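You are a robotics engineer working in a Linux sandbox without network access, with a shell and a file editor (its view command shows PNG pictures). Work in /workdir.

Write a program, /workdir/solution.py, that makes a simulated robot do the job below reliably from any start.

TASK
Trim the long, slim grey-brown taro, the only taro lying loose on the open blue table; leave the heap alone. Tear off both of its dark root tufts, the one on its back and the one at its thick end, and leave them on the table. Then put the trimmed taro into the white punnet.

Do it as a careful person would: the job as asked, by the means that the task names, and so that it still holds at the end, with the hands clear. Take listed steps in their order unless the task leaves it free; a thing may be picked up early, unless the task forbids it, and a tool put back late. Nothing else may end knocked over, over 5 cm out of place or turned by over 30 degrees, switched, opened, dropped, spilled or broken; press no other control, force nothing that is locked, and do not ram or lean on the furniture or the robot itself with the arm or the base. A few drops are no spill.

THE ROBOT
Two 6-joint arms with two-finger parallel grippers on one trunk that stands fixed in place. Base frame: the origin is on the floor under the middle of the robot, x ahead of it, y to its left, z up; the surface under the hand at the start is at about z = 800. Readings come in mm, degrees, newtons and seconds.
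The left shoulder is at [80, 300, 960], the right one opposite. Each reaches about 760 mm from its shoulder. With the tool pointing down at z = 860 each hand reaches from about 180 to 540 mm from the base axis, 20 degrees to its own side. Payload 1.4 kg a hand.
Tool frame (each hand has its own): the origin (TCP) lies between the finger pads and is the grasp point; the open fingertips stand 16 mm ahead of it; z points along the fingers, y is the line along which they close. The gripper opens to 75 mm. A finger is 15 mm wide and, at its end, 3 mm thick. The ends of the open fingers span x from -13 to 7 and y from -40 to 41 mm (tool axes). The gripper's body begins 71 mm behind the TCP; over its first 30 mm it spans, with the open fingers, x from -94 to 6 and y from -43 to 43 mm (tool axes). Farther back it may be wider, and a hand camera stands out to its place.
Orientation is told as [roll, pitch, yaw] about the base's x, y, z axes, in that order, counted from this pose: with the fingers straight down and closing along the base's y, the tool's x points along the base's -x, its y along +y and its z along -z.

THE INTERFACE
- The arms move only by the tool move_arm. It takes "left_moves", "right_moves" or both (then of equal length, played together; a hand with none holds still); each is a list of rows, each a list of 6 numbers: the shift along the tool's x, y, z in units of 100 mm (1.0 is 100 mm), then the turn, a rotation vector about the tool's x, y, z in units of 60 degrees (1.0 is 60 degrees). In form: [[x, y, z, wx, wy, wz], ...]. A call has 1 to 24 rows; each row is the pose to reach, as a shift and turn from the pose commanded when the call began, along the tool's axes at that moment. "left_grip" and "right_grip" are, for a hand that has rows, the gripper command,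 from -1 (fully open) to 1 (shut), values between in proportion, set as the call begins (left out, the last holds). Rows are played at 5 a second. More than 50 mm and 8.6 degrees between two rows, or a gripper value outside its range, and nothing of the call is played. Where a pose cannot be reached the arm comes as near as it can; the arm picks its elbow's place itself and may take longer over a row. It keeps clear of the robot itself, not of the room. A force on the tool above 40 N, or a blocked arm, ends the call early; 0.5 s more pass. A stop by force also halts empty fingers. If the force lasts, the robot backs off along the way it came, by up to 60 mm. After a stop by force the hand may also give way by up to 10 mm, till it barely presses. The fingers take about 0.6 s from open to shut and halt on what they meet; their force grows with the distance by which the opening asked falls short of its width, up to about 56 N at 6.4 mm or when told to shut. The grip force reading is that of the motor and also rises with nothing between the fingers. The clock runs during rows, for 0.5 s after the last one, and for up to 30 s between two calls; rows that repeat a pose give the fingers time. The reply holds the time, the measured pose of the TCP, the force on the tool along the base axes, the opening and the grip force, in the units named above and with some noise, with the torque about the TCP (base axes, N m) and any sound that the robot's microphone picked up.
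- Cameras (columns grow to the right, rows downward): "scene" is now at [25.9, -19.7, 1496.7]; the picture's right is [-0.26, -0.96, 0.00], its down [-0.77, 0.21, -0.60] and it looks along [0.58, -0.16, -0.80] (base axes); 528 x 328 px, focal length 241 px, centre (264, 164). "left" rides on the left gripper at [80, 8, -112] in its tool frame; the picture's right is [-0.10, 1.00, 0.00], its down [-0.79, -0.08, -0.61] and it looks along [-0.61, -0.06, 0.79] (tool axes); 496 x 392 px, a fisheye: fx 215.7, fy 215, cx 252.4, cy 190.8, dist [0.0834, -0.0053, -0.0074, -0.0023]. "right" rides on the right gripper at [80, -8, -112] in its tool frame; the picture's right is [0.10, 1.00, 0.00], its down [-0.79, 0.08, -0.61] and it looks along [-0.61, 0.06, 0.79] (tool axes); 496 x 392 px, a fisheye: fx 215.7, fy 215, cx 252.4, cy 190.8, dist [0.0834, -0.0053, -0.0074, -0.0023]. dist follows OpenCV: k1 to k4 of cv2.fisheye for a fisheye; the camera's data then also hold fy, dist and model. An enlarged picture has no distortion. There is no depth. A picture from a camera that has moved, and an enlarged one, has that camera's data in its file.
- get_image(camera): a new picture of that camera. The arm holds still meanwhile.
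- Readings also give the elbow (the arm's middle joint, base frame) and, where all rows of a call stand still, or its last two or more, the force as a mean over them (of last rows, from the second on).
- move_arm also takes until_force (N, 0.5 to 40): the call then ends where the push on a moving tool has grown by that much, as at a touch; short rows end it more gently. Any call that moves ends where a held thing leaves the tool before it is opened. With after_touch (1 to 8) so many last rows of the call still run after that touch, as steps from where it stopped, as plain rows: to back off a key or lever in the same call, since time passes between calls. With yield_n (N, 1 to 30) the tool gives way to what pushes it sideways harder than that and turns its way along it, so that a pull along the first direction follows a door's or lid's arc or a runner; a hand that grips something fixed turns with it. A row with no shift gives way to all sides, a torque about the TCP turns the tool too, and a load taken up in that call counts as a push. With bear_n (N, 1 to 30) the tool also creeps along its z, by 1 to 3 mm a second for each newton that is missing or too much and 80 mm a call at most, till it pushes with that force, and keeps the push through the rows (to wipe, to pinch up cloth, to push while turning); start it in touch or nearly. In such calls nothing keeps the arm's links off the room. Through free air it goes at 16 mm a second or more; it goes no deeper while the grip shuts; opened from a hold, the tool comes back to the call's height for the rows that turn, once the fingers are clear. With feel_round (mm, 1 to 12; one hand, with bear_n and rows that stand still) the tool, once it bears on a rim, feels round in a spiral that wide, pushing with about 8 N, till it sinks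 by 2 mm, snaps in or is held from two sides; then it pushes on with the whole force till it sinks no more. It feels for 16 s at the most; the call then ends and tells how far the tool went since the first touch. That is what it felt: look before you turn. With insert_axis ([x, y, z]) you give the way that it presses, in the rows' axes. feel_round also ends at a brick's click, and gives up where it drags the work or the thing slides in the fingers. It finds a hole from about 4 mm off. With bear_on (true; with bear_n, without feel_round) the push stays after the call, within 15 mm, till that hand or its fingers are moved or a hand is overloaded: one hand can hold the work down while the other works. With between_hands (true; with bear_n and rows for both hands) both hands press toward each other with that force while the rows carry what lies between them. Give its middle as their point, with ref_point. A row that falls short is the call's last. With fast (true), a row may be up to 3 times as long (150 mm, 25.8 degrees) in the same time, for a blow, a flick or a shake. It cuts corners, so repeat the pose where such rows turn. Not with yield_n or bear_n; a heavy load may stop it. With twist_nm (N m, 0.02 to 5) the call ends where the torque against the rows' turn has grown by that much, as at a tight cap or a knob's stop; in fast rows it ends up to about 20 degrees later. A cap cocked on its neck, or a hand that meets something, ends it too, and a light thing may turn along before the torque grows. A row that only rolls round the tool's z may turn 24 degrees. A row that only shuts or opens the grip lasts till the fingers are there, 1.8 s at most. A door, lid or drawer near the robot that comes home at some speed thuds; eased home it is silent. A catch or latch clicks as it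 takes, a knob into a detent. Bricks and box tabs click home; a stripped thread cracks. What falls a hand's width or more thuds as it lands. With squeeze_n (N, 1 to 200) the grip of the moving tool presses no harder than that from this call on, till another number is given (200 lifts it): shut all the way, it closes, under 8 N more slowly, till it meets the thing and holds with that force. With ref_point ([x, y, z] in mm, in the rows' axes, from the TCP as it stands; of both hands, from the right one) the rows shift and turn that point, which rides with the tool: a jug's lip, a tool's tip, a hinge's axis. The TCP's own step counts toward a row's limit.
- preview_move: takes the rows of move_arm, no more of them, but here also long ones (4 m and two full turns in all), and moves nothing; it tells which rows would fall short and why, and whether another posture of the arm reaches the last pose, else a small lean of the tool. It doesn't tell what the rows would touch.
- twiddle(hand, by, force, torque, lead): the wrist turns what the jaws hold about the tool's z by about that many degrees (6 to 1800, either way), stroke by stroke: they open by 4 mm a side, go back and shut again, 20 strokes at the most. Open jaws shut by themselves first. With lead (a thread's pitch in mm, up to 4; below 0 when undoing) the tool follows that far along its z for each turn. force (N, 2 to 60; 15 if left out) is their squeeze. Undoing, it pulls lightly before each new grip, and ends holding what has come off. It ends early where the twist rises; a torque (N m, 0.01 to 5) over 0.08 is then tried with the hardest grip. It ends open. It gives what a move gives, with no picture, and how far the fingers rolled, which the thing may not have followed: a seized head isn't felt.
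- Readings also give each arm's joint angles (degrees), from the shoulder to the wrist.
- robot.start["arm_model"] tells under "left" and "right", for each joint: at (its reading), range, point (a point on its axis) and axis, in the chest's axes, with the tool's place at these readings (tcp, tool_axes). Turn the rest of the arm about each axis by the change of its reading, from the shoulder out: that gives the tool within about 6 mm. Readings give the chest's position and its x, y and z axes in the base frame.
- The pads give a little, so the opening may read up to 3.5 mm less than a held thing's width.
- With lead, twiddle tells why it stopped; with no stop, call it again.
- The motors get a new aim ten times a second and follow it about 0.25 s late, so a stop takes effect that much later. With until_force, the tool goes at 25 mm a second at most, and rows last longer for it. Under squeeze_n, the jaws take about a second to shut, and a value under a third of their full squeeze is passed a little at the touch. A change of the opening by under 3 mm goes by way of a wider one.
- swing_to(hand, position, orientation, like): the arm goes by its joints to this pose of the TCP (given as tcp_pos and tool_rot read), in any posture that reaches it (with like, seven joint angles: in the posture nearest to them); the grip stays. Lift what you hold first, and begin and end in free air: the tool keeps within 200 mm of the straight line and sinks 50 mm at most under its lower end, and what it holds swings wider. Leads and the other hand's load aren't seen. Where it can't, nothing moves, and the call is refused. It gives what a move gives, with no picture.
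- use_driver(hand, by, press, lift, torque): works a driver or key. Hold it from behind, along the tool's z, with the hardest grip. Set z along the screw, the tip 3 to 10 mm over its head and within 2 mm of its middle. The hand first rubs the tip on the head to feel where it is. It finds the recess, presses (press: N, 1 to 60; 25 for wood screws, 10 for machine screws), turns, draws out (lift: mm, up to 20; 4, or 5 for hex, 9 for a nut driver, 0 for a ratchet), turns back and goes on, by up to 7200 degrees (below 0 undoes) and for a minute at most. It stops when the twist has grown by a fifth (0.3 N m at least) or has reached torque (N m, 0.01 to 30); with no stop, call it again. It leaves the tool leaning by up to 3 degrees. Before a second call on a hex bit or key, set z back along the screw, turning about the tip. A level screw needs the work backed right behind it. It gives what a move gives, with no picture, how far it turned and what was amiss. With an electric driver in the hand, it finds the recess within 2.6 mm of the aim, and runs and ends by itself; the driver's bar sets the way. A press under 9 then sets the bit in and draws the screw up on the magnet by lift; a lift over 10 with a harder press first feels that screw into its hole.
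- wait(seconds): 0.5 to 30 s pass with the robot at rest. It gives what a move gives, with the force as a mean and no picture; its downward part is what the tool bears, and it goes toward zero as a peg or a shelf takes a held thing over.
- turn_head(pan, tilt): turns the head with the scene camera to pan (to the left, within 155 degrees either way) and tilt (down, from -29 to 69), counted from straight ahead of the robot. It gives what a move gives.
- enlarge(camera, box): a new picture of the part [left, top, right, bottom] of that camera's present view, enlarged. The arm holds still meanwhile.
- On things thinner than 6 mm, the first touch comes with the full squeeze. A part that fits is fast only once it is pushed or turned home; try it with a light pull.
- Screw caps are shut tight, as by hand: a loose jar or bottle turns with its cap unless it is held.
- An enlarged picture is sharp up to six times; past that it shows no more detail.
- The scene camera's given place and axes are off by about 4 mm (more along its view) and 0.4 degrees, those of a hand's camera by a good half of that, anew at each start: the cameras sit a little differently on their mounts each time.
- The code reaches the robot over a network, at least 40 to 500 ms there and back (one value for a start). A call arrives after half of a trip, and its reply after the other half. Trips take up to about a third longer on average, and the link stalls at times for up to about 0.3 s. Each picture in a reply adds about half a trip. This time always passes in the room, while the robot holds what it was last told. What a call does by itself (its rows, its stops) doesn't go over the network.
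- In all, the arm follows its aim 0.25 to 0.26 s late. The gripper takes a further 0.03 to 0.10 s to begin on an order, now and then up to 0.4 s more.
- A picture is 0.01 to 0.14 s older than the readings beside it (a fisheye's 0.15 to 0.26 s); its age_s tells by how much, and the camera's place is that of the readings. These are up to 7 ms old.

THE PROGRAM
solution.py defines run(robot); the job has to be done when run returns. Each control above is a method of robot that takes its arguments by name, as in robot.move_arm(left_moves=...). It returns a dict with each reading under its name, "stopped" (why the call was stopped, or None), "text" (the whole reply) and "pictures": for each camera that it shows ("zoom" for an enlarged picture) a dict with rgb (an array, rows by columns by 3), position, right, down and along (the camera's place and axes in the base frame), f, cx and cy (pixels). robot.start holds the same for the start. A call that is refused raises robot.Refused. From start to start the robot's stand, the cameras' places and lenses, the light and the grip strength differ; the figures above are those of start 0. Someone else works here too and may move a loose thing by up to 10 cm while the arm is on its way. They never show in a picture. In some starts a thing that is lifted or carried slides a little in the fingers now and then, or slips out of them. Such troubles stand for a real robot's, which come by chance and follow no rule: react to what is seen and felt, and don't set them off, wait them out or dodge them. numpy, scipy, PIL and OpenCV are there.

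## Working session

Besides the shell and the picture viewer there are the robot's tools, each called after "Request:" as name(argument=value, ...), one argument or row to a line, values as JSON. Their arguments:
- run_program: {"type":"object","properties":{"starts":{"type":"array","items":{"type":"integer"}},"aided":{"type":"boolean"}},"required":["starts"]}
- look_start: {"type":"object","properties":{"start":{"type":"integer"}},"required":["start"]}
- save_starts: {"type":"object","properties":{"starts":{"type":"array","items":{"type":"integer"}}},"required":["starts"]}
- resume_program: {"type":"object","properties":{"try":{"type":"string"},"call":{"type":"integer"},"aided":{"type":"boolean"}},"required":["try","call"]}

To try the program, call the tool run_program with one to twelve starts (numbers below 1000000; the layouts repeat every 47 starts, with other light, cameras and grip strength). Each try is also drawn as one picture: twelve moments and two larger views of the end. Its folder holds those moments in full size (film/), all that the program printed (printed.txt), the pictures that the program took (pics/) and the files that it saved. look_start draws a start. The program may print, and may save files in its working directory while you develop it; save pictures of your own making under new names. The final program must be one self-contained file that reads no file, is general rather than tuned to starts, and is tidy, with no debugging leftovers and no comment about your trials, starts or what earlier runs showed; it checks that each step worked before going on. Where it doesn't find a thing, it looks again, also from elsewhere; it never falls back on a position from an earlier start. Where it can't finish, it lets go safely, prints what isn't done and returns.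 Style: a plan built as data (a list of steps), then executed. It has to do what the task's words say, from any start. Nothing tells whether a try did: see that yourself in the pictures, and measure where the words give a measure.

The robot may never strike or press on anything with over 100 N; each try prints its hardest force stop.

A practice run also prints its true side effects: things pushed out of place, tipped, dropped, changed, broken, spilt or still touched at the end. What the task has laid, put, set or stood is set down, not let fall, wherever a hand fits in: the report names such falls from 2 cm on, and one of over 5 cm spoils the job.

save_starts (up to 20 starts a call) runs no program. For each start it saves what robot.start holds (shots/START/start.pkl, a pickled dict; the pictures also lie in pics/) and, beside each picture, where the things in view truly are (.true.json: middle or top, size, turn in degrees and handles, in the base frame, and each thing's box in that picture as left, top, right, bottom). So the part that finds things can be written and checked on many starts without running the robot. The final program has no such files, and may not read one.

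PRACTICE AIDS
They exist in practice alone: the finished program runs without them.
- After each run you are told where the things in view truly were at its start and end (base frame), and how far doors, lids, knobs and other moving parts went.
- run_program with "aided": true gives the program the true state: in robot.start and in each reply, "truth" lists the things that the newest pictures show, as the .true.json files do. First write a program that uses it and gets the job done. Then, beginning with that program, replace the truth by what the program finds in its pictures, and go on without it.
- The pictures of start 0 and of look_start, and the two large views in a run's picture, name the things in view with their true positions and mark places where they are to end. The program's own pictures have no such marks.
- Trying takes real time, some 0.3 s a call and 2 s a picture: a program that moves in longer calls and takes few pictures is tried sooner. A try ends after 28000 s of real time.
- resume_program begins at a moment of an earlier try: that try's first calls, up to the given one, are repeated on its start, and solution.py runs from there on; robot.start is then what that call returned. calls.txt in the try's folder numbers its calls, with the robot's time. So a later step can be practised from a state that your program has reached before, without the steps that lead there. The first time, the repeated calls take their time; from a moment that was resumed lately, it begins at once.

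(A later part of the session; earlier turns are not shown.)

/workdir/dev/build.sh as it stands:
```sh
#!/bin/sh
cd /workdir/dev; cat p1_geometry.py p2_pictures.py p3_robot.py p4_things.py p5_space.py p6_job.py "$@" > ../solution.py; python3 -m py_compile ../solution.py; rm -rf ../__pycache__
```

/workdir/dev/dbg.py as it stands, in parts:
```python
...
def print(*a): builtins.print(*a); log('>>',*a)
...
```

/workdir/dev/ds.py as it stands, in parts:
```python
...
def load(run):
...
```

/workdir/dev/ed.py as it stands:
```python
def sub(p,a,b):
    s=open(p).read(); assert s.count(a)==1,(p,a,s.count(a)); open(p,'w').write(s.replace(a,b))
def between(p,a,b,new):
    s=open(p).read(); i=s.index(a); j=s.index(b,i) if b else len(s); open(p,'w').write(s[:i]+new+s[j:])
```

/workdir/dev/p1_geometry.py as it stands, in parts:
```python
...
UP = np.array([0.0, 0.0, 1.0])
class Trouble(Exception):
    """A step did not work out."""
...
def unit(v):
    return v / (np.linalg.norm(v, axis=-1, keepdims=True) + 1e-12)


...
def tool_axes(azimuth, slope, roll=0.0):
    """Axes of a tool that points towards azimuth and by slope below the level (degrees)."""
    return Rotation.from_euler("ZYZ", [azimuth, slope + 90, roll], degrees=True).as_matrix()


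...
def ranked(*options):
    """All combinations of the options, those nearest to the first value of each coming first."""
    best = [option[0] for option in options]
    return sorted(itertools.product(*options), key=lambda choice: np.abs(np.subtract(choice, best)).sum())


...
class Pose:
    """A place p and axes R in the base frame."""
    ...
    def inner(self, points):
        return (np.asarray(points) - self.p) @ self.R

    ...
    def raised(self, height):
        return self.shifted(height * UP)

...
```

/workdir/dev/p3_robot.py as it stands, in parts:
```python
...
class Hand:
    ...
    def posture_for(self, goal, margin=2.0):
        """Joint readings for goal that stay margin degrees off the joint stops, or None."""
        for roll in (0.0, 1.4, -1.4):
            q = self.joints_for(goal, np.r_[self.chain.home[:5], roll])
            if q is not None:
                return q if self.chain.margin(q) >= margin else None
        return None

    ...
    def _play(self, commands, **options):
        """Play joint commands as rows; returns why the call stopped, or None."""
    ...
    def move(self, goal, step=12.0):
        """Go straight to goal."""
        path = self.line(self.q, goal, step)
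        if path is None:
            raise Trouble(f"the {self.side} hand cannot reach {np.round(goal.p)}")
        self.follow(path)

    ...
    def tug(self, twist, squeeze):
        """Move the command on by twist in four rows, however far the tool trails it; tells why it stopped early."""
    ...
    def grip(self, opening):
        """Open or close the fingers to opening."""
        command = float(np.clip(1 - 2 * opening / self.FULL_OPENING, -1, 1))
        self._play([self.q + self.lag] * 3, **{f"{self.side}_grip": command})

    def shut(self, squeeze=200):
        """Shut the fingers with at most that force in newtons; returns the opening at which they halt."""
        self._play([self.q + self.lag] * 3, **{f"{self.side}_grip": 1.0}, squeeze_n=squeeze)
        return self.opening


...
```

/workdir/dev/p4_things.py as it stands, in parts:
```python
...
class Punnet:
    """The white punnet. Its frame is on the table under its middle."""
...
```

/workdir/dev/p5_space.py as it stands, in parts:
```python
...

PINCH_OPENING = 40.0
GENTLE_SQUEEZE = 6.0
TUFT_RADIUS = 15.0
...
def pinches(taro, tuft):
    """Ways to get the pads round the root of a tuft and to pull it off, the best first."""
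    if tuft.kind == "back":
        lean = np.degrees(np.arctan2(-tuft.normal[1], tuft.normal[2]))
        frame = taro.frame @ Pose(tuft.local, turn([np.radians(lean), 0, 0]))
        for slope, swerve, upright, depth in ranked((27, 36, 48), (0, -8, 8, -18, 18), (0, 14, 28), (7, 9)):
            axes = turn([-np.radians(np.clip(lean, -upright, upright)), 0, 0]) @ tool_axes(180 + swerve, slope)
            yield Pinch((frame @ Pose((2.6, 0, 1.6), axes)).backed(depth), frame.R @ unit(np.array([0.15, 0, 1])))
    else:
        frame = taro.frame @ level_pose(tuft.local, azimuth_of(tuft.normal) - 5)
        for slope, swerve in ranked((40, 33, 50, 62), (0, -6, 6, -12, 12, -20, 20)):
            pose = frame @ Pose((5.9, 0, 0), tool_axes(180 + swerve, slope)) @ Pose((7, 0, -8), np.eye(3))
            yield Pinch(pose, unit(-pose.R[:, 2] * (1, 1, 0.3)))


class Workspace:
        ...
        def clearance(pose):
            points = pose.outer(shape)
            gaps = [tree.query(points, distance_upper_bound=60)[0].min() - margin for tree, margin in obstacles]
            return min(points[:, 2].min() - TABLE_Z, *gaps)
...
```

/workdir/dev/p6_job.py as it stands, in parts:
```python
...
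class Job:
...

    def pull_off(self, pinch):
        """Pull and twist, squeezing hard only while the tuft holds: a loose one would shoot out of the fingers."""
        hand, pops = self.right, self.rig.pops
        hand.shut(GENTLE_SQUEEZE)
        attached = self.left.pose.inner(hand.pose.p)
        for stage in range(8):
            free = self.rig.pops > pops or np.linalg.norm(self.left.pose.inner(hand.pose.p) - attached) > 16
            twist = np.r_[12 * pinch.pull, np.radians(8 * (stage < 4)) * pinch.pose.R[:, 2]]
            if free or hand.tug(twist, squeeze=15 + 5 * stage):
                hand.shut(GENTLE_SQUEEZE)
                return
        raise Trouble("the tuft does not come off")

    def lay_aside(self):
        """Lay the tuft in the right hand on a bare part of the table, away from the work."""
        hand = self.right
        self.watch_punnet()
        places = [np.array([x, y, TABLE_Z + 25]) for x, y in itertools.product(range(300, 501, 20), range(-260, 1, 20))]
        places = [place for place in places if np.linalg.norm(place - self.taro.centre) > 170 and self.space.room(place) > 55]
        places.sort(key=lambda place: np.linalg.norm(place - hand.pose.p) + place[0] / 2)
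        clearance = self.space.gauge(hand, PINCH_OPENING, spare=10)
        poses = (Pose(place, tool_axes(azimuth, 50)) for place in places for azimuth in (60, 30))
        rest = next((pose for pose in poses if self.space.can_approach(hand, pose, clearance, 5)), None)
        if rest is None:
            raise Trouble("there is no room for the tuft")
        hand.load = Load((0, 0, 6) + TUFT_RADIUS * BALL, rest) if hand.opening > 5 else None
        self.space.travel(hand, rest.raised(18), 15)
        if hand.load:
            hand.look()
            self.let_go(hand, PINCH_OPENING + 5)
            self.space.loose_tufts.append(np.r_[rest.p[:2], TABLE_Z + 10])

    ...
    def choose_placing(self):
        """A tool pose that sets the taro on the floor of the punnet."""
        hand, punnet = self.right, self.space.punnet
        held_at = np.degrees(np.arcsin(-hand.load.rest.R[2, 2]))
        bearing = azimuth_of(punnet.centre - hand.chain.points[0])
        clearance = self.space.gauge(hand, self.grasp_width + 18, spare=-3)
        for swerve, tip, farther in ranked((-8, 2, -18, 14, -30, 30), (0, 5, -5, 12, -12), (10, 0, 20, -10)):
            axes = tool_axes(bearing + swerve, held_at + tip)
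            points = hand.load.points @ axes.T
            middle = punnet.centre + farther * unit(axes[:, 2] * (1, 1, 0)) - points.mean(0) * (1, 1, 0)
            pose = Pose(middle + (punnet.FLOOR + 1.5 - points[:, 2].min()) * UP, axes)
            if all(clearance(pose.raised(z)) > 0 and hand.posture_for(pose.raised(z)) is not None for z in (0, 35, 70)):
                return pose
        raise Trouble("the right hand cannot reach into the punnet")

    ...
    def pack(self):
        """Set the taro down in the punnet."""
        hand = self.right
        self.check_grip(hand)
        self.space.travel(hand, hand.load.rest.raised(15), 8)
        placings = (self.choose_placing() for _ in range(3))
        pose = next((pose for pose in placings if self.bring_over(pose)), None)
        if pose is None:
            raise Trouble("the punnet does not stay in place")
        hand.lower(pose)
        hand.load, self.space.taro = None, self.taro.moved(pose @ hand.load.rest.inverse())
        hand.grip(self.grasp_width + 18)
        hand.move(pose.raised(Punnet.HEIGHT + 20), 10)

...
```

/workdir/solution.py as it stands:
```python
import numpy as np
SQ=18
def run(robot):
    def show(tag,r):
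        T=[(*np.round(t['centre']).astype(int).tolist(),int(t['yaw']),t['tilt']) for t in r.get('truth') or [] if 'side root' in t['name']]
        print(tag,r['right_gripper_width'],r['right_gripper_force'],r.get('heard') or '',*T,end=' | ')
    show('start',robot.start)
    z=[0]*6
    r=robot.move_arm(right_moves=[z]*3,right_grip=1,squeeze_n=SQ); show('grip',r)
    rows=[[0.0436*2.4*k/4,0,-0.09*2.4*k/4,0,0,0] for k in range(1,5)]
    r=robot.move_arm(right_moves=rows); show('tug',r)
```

Request:
resume_program(
  try="037_start211",
  call=84,
  aided=true,
)

```text
start 211: the program ran to its end; ended at 94 s after 2 calls; force stops 0; side effects: long taro is still touched; long taro/cap2 is still touched; picture: runs/042_start211/film.png
truly, at the start (base frame, mm): slim grey stray taro middle [507.0, 76.0, 817.0], turned -90.0 degrees; punnet middle [635.0, -130.0, 827.0], turned -90.0 degrees; right work glove middle [470.0, -446.0, 804.0], turned -94.0 degrees; mud cake middle [573.0, 463.0, 804.0], turned -80.0 degrees; top root tuft middle [508.0, 74.0, 845.0], turned -90.0 degrees; side root tuft middle [519.0, 41.0, 823.0], turned -90.0 degrees; left work glove middle [654.0, -445.0, 804.0], turned -87.0 degrees; mud cake middle [467.0, 594.0, 805.0], turned -105.0 degrees; scrubbing brush middle [797.0, 291.0, 842.0], turned -15.0 degrees
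truly, at the end (base frame, mm): slim grey stray taro middle [448.0, 36.0, 817.0], turned -102.0 degrees; punnet middle [635.0, -130.0, 827.0], turned -90.0 degrees; side root tuft middle [456.0, -20.0, 826.0], turned -105.0 degrees; top root tuft middle [416.0, -140.0, 807.0], turned -101.0 degrees; right work glove middle [470.0, -446.0, 804.0], turned -94.0 degrees; scrubbing brush middle [797.0, 291.0, 842.0], turned -15.0 degrees; mud cake middle [573.0, 463.0, 804.0], turned -80.0 degrees
start 40.7 0.1  (452, -1, 824, -102, 19) | grip 20.9 16.7 pop (452, -1, 823, -105, 15) | tug 20.9 16.3  (456, -20, 826, -105, 15) |
```

```bash
cd /workdir; cat > dev/t3.py <<'E'
import numpy as np
W=17.5
def run(robot):
    def show(tag,r):
        T=[(*np.round(t['centre']).astype(int).tolist(),int(t['yaw']),t['tilt']) for t in r.get('truth') or [] if 'side root' in t['name']]
        print(tag,r['right_gripper_width'],r['right_gripper_force'],r.get('heard') or '',*T,end=' | ')
    show('start',robot.start)
    z=[0]*6
    r=robot.move_arm(right_moves=[z]*2,right_grip=1-2*W/75,squeeze_n=200); show('grip',r)
    r=robot.move_arm(right_moves=[z]*2,right_grip=1,squeeze_n=12); show('shut',r)
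    rows=[[0.0436*2.4*k/4,0,-0.09*2.4*k/4,0,0,0] for k in range(1,5)]
    r=robot.move_arm(right_moves=rows); show('tug',r)
E
cp dev/t3.py solution.py; python3 - <<'E'
import json,glob
for t in json.load(open(glob.glob('/workdir/shots/0/pics/*scene.true.json')[0] if glob.glob('/workdir/shots/0/pics/*scene.true.json') else glob.glob('/workdir/shots/0/*scene*.true.json')[0])):
    if 'root' in str(t): print(t)
E
```

```text
(no output)
```

Request:
resume_program(
  try="037_start200",
  call=77,
  aided=true,
)

```text
start 200: the program ran to its end; ended at 82 s after 3 calls; force stops 0; side effects: long taro is still touched; long taro/cap2 is still touched; picture: runs/043_start200/film.png
truly, at the start (base frame, mm): slim grey stray taro middle [507.0, 126.0, 817.0], turned -90.0 degrees; punnet middle [635.0, -80.0, 827.0], turned -90.0 degrees; right work glove middle [470.0, -396.0, 804.0], turned -94.0 degrees; top root tuft middle [508.0, 124.0, 845.0], turned -90.0 degrees; side root tuft middle [519.0, 91.0, 823.0], turned -90.0 degrees; left work glove middle [654.0, -395.0, 804.0], turned -87.0 degrees; mud cake middle [573.0, 513.0, 804.0], turned -80.0 degrees; mud cake middle [467.0, 644.0, 805.0], turned -105.0 degrees; scrubbing brush middle [797.0, 341.0, 842.0], turned -15.0 degrees; hand brush middle [820.0, -360.0, 839.0], turned -86.0 degrees
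truly, at the end (base frame, mm): slim grey stray taro middle [434.0, 67.0, 818.0], turned -102.0 degrees; punnet middle [635.0, -80.0, 827.0], turned -90.0 degrees; side root tuft middle [441.0, 11.0, 818.0], turned -105.0 degrees; top root tuft middle [393.0, -118.0, 807.0], turned -102.0 degrees; right work glove middle [470.0, -396.0, 804.0], turned -94.0 degrees; scrubbing brush middle [797.0, 341.0, 842.0], turned -15.0 degrees
start 40.6 0.1  (436, 30, 824, -102, 18) | grip 19.7 16.1 pop (438, 30, 819, -105, 11) | shut 19.7 16.3  (438, 30, 819, -105, 11) | tug 19.7 16.4  (441, 11, 818, -105, 11) |
```

Request:
resume_program(
  try="037_start201",
  call=86,
  aided=true,
)

```text
start 201: the program ran to its end; ended at 102 s after 3 calls; force stops 0; side effects: long taro is still touched; long taro/cap2 is still touched; picture: runs/044_start201/film.png
truly, at the start (base frame, mm): slim grey stray taro middle [457.0, 76.0, 817.0], turned -90.0 degrees; punnet middle [585.0, -130.0, 827.0], turned -90.0 degrees; right work glove middle [420.0, -446.0, 804.0], turned -94.0 degrees; mud cake middle [523.0, 463.0, 804.0], turned -80.0 degrees; top root tuft middle [458.0, 74.0, 845.0], turned -90.0 degrees; left work glove middle [604.0, -445.0, 804.0], turned -87.0 degrees; side root tuft middle [469.0, 41.0, 823.0], turned -90.0 degrees; mud cake middle [417.0, 594.0, 805.0], turned -105.0 degrees; scrubbing brush middle [747.0, 291.0, 842.0], turned -15.0 degrees; hand brush middle [770.0, -410.0, 839.0], turned -86.0 degrees
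truly, at the end (base frame, mm): slim grey stray taro middle [409.0, 74.0, 817.0], turned -103.0 degrees; punnet middle [585.0, -130.0, 827.0], turned -90.0 degrees; side root tuft middle [420.0, 18.0, 831.0], turned -105.0 degrees; top root tuft middle [340.0, -107.0, 807.0], turned -116.0 degrees; scrubbing brush middle [747.0, 291.0, 842.0], turned -15.0 degrees
start 40.6 0.1  (411, 38, 823, -103, 18) | grip 20.8 33.8 pop (411, 38, 823, -104, 13) | shut 21.1 14.2  (412, 39, 824, -104, 13) | tug 21.1 14.2  (420, 18, 831, -105, 12) |
```

Request:
resume_program(
  try="029_start116",
  call=79,
  aided=true,
)

```text
start 116: the program ran to its end; ended at 82 s after 3 calls; force stops 0; side effects: long taro is still touched; picture: runs/045_start116/film.png
truly, at the start (base frame, mm): slim grey stray taro middle [557.0, 126.0, 817.0], turned -90.0 degrees; punnet middle [685.0, -80.0, 827.0], turned -90.0 degrees; right work glove middle [520.0, -396.0, 804.0], turned -94.0 degrees; top root tuft middle [558.0, 124.0, 845.0], turned -90.0 degrees; side root tuft middle [569.0, 91.0, 823.0], turned -90.0 degrees; mud cake middle [623.0, 513.0, 804.0], turned -80.0 degrees; left work glove middle [704.0, -395.0, 804.0], turned -87.0 degrees; mud cake middle [517.0, 644.0, 805.0], turned -105.0 degrees
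truly, at the end (base frame, mm): slim grey stray taro middle [467.0, 75.0, 819.0], turned -98.0 degrees; punnet middle [685.0, -80.0, 827.0], turned -90.0 degrees; side root tuft middle [472.0, 38.0, 823.0], turned -98.0 degrees; top root tuft middle [450.0, -125.0, 807.0], turned -98.0 degrees; right work glove middle [520.0, -396.0, 804.0], turned -94.0 degrees; left work glove middle [704.0, -395.0, 804.0], turned -87.0 degrees
start 40.1 0.1  (472, 35, 825, -98, 23) | grip 17.7 4.0 pop (473, 37, 825, -98, 16) | shut 0.7 0.2  (471, 40, 825, -90, 18) | tug 0.7 0.1  (472, 38, 823, -98, 23) |
```

```bash
cd /workdir; python3 - <<'E'
s=open('dev/t3.py').read()
s=s.replace("    z=[0]*6\n","    z=[0]*6\n    p=np.array(robot.start['right_tcp_pos']); r=robot.move_arm(right_moves=[[-0.0643*.2,0,0.0766*.2,0,0,0],[-0.0643*.35,0,0.0766*.35,0,0,0]]); print(np.round(r['right_tcp_pos']-p,1))\n")
open('dev/t4.py','w').write(s)
E
cp dev/t4.py solution.py
```

```text
(no output)
```

Request:
resume_program(
  try="029_start116",
  call=79,
  aided=true,
)

```text
start 116: the program ran to its end; ended at 82 s after 4 calls; force stops 0; side effects: long taro is still touched; long taro/cap2 is still touched; picture: runs/046_start116/film.png
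truly, at the start (base frame, mm): slim grey stray taro middle [557.0, 126.0, 817.0], turned -90.0 degrees; punnet middle [685.0, -80.0, 827.0], turned -90.0 degrees; right work glove middle [520.0, -396.0, 804.0], turned -94.0 degrees; top root tuft middle [558.0, 124.0, 845.0], turned -90.0 degrees; side root tuft middle [569.0, 91.0, 823.0], turned -90.0 degrees; mud cake middle [623.0, 513.0, 804.0], turned -80.0 degrees; left work glove middle [704.0, -395.0, 804.0], turned -87.0 degrees; mud cake middle [517.0, 644.0, 805.0], turned -105.0 degrees
truly, at the end (base frame, mm): slim grey stray taro middle [467.0, 70.0, 820.0], turned -98.0 degrees; punnet middle [685.0, -80.0, 827.0], turned -90.0 degrees; side root tuft middle [473.0, 17.0, 826.0], turned -111.0 degrees; top root tuft middle [450.0, -125.0, 807.0], turned -98.0 degrees; right work glove middle [520.0, -396.0, 804.0], turned -94.0 degrees
start 40.1 0.2  (472, 35, 825, -98, 23) | [-2.3  3.8 -1.1]
grip 20.4 26.5 pop (472, 36, 827, -108, 16) | shut 20.7 12.2  (472, 36, 827, -108, 15) | tug 20.1 9.1  (473, 17, 826, -111, 14) |
```

Request:
resume_program(
  try="031_start120",
  call=138,
  aided=true,
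)

```text
start 120: the program ran to its end; ended at 166 s after 4 calls; force stops 0; side effects: long taro is still touched; long taro/cap2 is still touched; picture: runs/047_start120/film.png
truly, at the start (base frame, mm): slim grey stray taro middle [507.0, 176.0, 817.0], turned -90.0 degrees; punnet middle [635.0, -30.0, 827.0], turned -90.0 degrees; right work glove middle [470.0, -346.0, 804.0], turned -94.0 degrees; top root tuft middle [508.0, 174.0, 845.0], turned -90.0 degrees; side root tuft middle [519.0, 141.0, 823.0], turned -90.0 degrees; left work glove middle [654.0, -345.0, 804.0], turned -87.0 degrees; mud cake middle [573.0, 563.0, 804.0], turned -80.0 degrees; mud cake middle [467.0, 694.0, 805.0], turned -105.0 degrees; scrubbing brush middle [797.0, 391.0, 842.0], turned -15.0 degrees; hand brush middle [820.0, -310.0, 839.0], turned -86.0 degrees
truly, at the end (base frame, mm): slim grey stray taro middle [421.0, 152.0, 817.0], turned -106.0 degrees; punnet middle [635.0, -30.0, 827.0], turned -90.0 degrees; side root tuft middle [423.0, 100.0, 830.0], turned -113.0 degrees; top root tuft middle [398.0, -29.0, 807.0], turned -115.0 degrees; right work glove middle [470.0, -346.0, 804.0], turned -94.0 degrees; mud cake middle [573.0, 563.0, 804.0], turned -80.0 degrees; scrubbing brush middle [797.0, 391.0, 842.0], turned -15.0 degrees
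start 40.6 0.1  (423, 116, 826, -106, 28) | [-1.   1.1 -0.2]
grip 19.9 25.6 pop (422, 117, 827, -113, 28) | shut 19.9 11.9  (422, 117, 828, -113, 27) | tug 19.9 12.7  (423, 100, 830, -113, 28) |
```

Request:
resume_program(
  try="037_start200",
  call=77,
  aided=true,
)

```text
start 200: the program ran to its end; ended at 83 s after 4 calls; force stops 0; side effects: long taro is still touched; long taro/cap2 is still touched; picture: runs/048_start200/film.png
truly, at the start (base frame, mm): slim grey stray taro middle [507.0, 126.0, 817.0], turned -90.0 degrees; punnet middle [635.0, -80.0, 827.0], turned -90.0 degrees; right work glove middle [470.0, -396.0, 804.0], turned -94.0 degrees; top root tuft middle [508.0, 124.0, 845.0], turned -90.0 degrees; side root tuft middle [519.0, 91.0, 823.0], turned -90.0 degrees; left work glove middle [654.0, -395.0, 804.0], turned -87.0 degrees; mud cake middle [573.0, 513.0, 804.0], turned -80.0 degrees; mud cake middle [467.0, 644.0, 805.0], turned -105.0 degrees; scrubbing brush middle [797.0, 341.0, 842.0], turned -15.0 degrees; hand brush middle [820.0, -360.0, 839.0], turned -86.0 degrees
truly, at the end (base frame, mm): slim grey stray taro middle [434.0, 67.0, 818.0], turned -102.0 degrees; punnet middle [635.0, -80.0, 827.0], turned -90.0 degrees; side root tuft middle [442.0, 10.0, 817.0], turned -107.0 degrees; top root tuft middle [393.0, -118.0, 807.0], turned -102.0 degrees; right work glove middle [470.0, -396.0, 804.0], turned -94.0 degrees; scrubbing brush middle [797.0, 341.0, 842.0], turned -15.0 degrees
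start 40.6 0.1  (436, 30, 824, -102, 18) | [-1.1  2.2  0.3]
grip 19.8 16.0 pop (437, 31, 819, -107, 12) | shut 19.8 16.3  (437, 31, 819, -107, 12) | tug 19.8 15.9  (442, 10, 817, -107, 12) |
```

```bash
cd /workdir; ls runs | tail -3; cat > dev/t5.py <<'E'
import numpy as np
W=17.5; SIDE=1
def run(robot):
    def show(tag,r):
        T=[(*np.round(t['centre']).astype(int).tolist(),int(t['yaw']),t['tilt']) for t in r.get('truth') or [] if 'top root' in t['name'] or 'stray' in t['name']]
        print(tag,r['right_tcp_pos'],r['right_gripper_width'],r['right_gripper_force'],r.get('heard') or '',*T)
    show('start',robot.start)
    z=[0]*6
    r=robot.move_arm(right_moves=[z]*2,right_grip=1-2*W/75,squeeze_n=200); show('grip',r)
    r=robot.move_arm(right_moves=[z]*2,right_grip=1,squeeze_n=12); show('shut',r)
    up=np.array([-0.89,0,-0.45]); d=0.05*up+0.10*SIDE*np.array([0,1,0])
    for i in range(3):
        r=robot.move_arm(right_moves=[[*(d*k/4).tolist(),0,0,0] for k in range(1,5)]); show('tug',r)
        if r.get('heard'): break
E
cp dev/t5.py solution.py; for s in 210 211 207; do awk '/== tear off the back/{f=1} f' runs/037_start$s/out.txt | grep -m1 "right shut"; done
```

```text
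046_start116
047_start120
048_start200
   [51] right shut (6.0,) -> 22.8 4.1 [478.7  65.2 848.9] [71.7 26.6]
   [50] right shut (6.0,) -> 22.7 3.7 [455.8  25.2 848.6] [70.9 26.9]
   [50] right shut (6.0,) -> 22.8 4.5 [418.6  64.8 851.4] [69.9 27.1]
```

Request:
resume_program(
  try="037_start210",
  call=50,
  aided=true,
)

```text
start 210: the program ran to its end; ended at 60 s after 5 calls; force stops 0; side effects: long taro is still touched; long taro/cap is still touched; picture: runs/049_start210/film.png
truly, at the start (base frame, mm): slim grey stray taro middle [557.0, 126.0, 817.0], turned -90.0 degrees; punnet middle [685.0, -80.0, 827.0], turned -90.0 degrees; right work glove middle [520.0, -396.0, 804.0], turned -94.0 degrees; top root tuft middle [558.0, 124.0, 845.0], turned -90.0 degrees; side root tuft middle [569.0, 91.0, 823.0], turned -90.0 degrees; mud cake middle [623.0, 513.0, 804.0], turned -80.0 degrees; left work glove middle [704.0, -395.0, 804.0], turned -87.0 degrees; mud cake middle [517.0, 644.0, 805.0], turned -105.0 degrees
truly, at the end (base frame, mm): slim grey stray taro middle [477.0, 76.0, 817.0], turned -101.0 degrees; punnet middle [685.0, -80.0, 827.0], turned -90.0 degrees; top root tuft middle [457.0, 79.0, 851.0], turned -90.0 degrees; side root tuft middle [480.0, 40.0, 822.0], turned -101.0 degrees; scrubbing brush middle [847.0, 341.0, 842.0], turned -15.0 degrees
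start [470.9, 73.3, 860.0] 40.0 0.0  (479, 76, 817, -102, 17) (480, 74, 845, -102, 17)
grip [472.9, 74.2, 861.9] 20.7 22.2 pop (478, 76, 817, -101, 17) (479, 75, 846, -89, 21)
shut [473.5, 74.9, 862.4] 20.9 12.6  (478, 76, 817, -101, 17) (480, 75, 847, -89, 21)
tug [471.0, 75.2, 862.8] 20.9 11.7  (478, 76, 817, -101, 17) (478, 75, 846, -90, 20)
tug [458.6, 78.8, 864.5] 20.9 12.5  (477, 76, 817, -101, 18) (466, 79, 847, -90, 21)
tug [449.3, 79.5, 868.4] 20.9 12.1  (477, 76, 817, -101, 18) (457, 79, 851, -90, 21)
```

```bash
cd /workdir; sed -e '/right_grip=1-2/d' -e 's/squeeze_n=12/squeeze_n=15/' dev/t5.py > solution.py
```

```text
(no output)
```

Request:
resume_program(
  try="037_start210",
  call=51,
  aided=true,
)

```text
start 210: the program ran to its end; ended at 61 s after 4 calls; force stops 0; side effects: long taro is still touched; long taro/cap is still touched; picture: runs/050_start210/film.png
truly, at the start (base frame, mm): slim grey stray taro middle [557.0, 126.0, 817.0], turned -90.0 degrees; punnet middle [685.0, -80.0, 827.0], turned -90.0 degrees; right work glove middle [520.0, -396.0, 804.0], turned -94.0 degrees; top root tuft middle [558.0, 124.0, 845.0], turned -90.0 degrees; side root tuft middle [569.0, 91.0, 823.0], turned -90.0 degrees; mud cake middle [623.0, 513.0, 804.0], turned -80.0 degrees; left work glove middle [704.0, -395.0, 804.0], turned -87.0 degrees; mud cake middle [517.0, 644.0, 805.0], turned -105.0 degrees
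truly, at the end (base frame, mm): slim grey stray taro middle [477.0, 76.0, 817.0], turned -101.0 degrees; punnet middle [685.0, -80.0, 827.0], turned -90.0 degrees; top root tuft middle [453.0, 79.0, 850.0], turned -91.0 degrees; side root tuft middle [481.0, 39.0, 822.0], turned -101.0 degrees; scrubbing brush middle [847.0, 341.0, 842.0], turned -15.0 degrees
start [473.1, 74.8, 861.9] 22.8 4.4  (479, 76, 817, -101, 17) (480, 74, 845, -101, 17)
shut [473.6, 75.1, 862.4] 20.9 15.4 pop (479, 76, 817, -101, 17) (480, 74, 847, -91, 18)
tug [471.1, 76.0, 863.2] 20.9 14.7  (478, 76, 817, -101, 17) (478, 74, 847, -92, 18)
tug [458.2, 79.1, 864.3] 20.9 15.0  (477, 76, 817, -101, 18) (465, 77, 848, -92, 19)
tug [446.2, 80.8, 867.3] 20.9 14.9  (477, 76, 817, -101, 18) (453, 79, 850, -91, 19)
```

Request:
resume_program(
  try="037_start211",
  call=50,
  aided=true,
)

```text
start 211: the program ran to its end; ended at 52 s after 4 calls; force stops 0; side effects: long taro is still touched; long taro/cap is still touched; picture: runs/051_start211/film.png
truly, at the start (base frame, mm): slim grey stray taro middle [507.0, 76.0, 817.0], turned -90.0 degrees; punnet middle [635.0, -130.0, 827.0], turned -90.0 degrees; right work glove middle [470.0, -446.0, 804.0], turned -94.0 degrees; mud cake middle [573.0, 463.0, 804.0], turned -80.0 degrees; top root tuft middle [508.0, 74.0, 845.0], turned -90.0 degrees; side root tuft middle [519.0, 41.0, 823.0], turned -90.0 degrees; left work glove middle [654.0, -445.0, 804.0], turned -87.0 degrees; mud cake middle [467.0, 594.0, 805.0], turned -105.0 degrees; scrubbing brush middle [797.0, 291.0, 842.0], turned -15.0 degrees
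truly, at the end (base frame, mm): slim grey stray taro middle [448.0, 38.0, 818.0], turned -102.0 degrees; punnet middle [635.0, -130.0, 827.0], turned -90.0 degrees; top root tuft middle [428.0, 38.0, 853.0], turned -75.0 degrees; side root tuft middle [451.0, 1.0, 824.0], turned -102.0 degrees; scrubbing brush middle [797.0, 291.0, 842.0], turned -15.0 degrees
start [450.7, 38.4, 852.8] 22.7 3.0  (451, 40, 817, -102, 17) (452, 38, 845, -102, 17)
shut [450.6, 38.6, 852.9] 19.5 15.0 pop (451, 40, 817, -102, 17) (451, 33, 849, -74, 25)
tug [445.3, 42.1, 851.3] 19.5 14.5  (451, 40, 817, -102, 18) (446, 36, 847, -74, 25)
tug [440.5, 40.9, 854.2] 19.5 14.9  (448, 39, 817, -102, 18) (442, 35, 850, -76, 25)
tug [426.6, 44.3, 856.9] 19.5 14.8  (448, 38, 818, -102, 18) (428, 38, 853, -75, 25)
```

```bash
cd /workdir/dev; python3 - <<'E'
from ed import *
between('p6_job.py','    def pull_off','    def lay_aside','''    def pull_off(self, pinch):
        """Nip the tuft, then wrench and twist it, squeezing hard only while it holds: a loose one would shoot out."""
        hand, pops = self.right, self.rig.pops
        hand.grip(NIP_OPENING)
        hand.shut(GENTLE_SQUEEZE)
        attached = self.left.pose.inner(hand.pose.p)
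        for stage in range(6):
            free = self.rig.pops > pops or np.linalg.norm(self.left.pose.inner(hand.pose.p) - attached) > 16
            twist = np.r_[7 * pinch.pull + 9 * pinch.pose.R[:, 1], -np.radians(8 * (stage < 3)) * pinch.pull]
            if free or hand.tug(twist, squeeze=GENTLE_SQUEEZE + 6 * stage):
                if stage > 1:
                    hand.shut(GENTLE_SQUEEZE)
                return
        raise Trouble("the tuft does not come off")

''')
sub('p5_space.py','PINCH_OPENING = 40.0\nGENTLE_SQUEEZE = 6.0','PINCH_OPENING, NIP_OPENING = 40.0, 17.5  # round a tuft, and a little less than its width\nGENTLE_SQUEEZE = 11.0')
sub('p5_space.py','Pose((5.9, 0, 0)','Pose((4, 0, 0)')
sub('p3_robot.py','''        self._play([self.q + self.lag] * 3, **{f"{self.side}_grip": command})
''','''        unlimited = {"squeeze_n": 200} if opening < self.opening else {}
        self._play([self.q + self.lag] * 3, **{f"{self.side}_grip": command}, **unlimited)
''')
between('p6_job.py','''        for swerve, tip, farther in ranked''','        raise Trouble("the right hand cannot reach into','''        options = ranked((-8, 2, -18, 14, -30, 30), (0, 5, -5, 12, -12), (10, 0, 20, -10))
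        for margin, (swerve, tip, farther) in itertools.product((4, 3, 2), options):
            axes = tool_axes(bearing + swerve, held_at + tip)
            points = hand.load.points @ axes.T
            middle = punnet.centre + farther * unit(axes[:, 2] * (1, 1, 0)) - points.mean(0) * (1, 1, 0)
            pose = Pose(middle + (punnet.FLOOR + 1.5 - points[:, 2].min()) * UP, axes)
            stops = [pose.raised(height) for height in (70, 35, 0)]
            if all(clearance(stop) > 0 and hand.posture_for(stop, margin) is not None for stop in stops):
                return pose
''')
sub('p6_job.py','hand.move(pose.raised(Punnet.HEIGHT + 20), 10)','hand.move(pose.raised(Punnet.HEIGHT + 15), 10)')
E
./build.sh dbg.py; cat > st.sh <<'E'
#!/bin/sh
# st.sh RUN: one line a start
for d in /workdir/runs/$1; do echo -n "$(basename $d) "; awk '/== tear off the /{f=1;printf " ||";next} /^==/{f=0} f' $d/out.txt | grep -E "shut|pop|tug|grip 45|stopped" | sed -e "s/array(//g; s/['(),]//g; s/\[ */[/g; s/  */ /g" | awk '/shut/{printf " G%s", $6} /pop/{printf " pop"} /tug/{printf " t%s@%d",$3,$6} /grip 45/{printf " laid"} /stopped/{printf " STOP"}'; grep -E "placing" $d/out.txt | sed -e "s/  */ /g" | cut -d']' -f3 | tr -d '\n'; grep -cE "stopped|thud" $d/out.txt | sed 's/^/ stops /'; grep -E ">> (Could|Not)|Trace" $d/out.txt; done
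E
chmod +x st.sh
```

```text
(no output)
```

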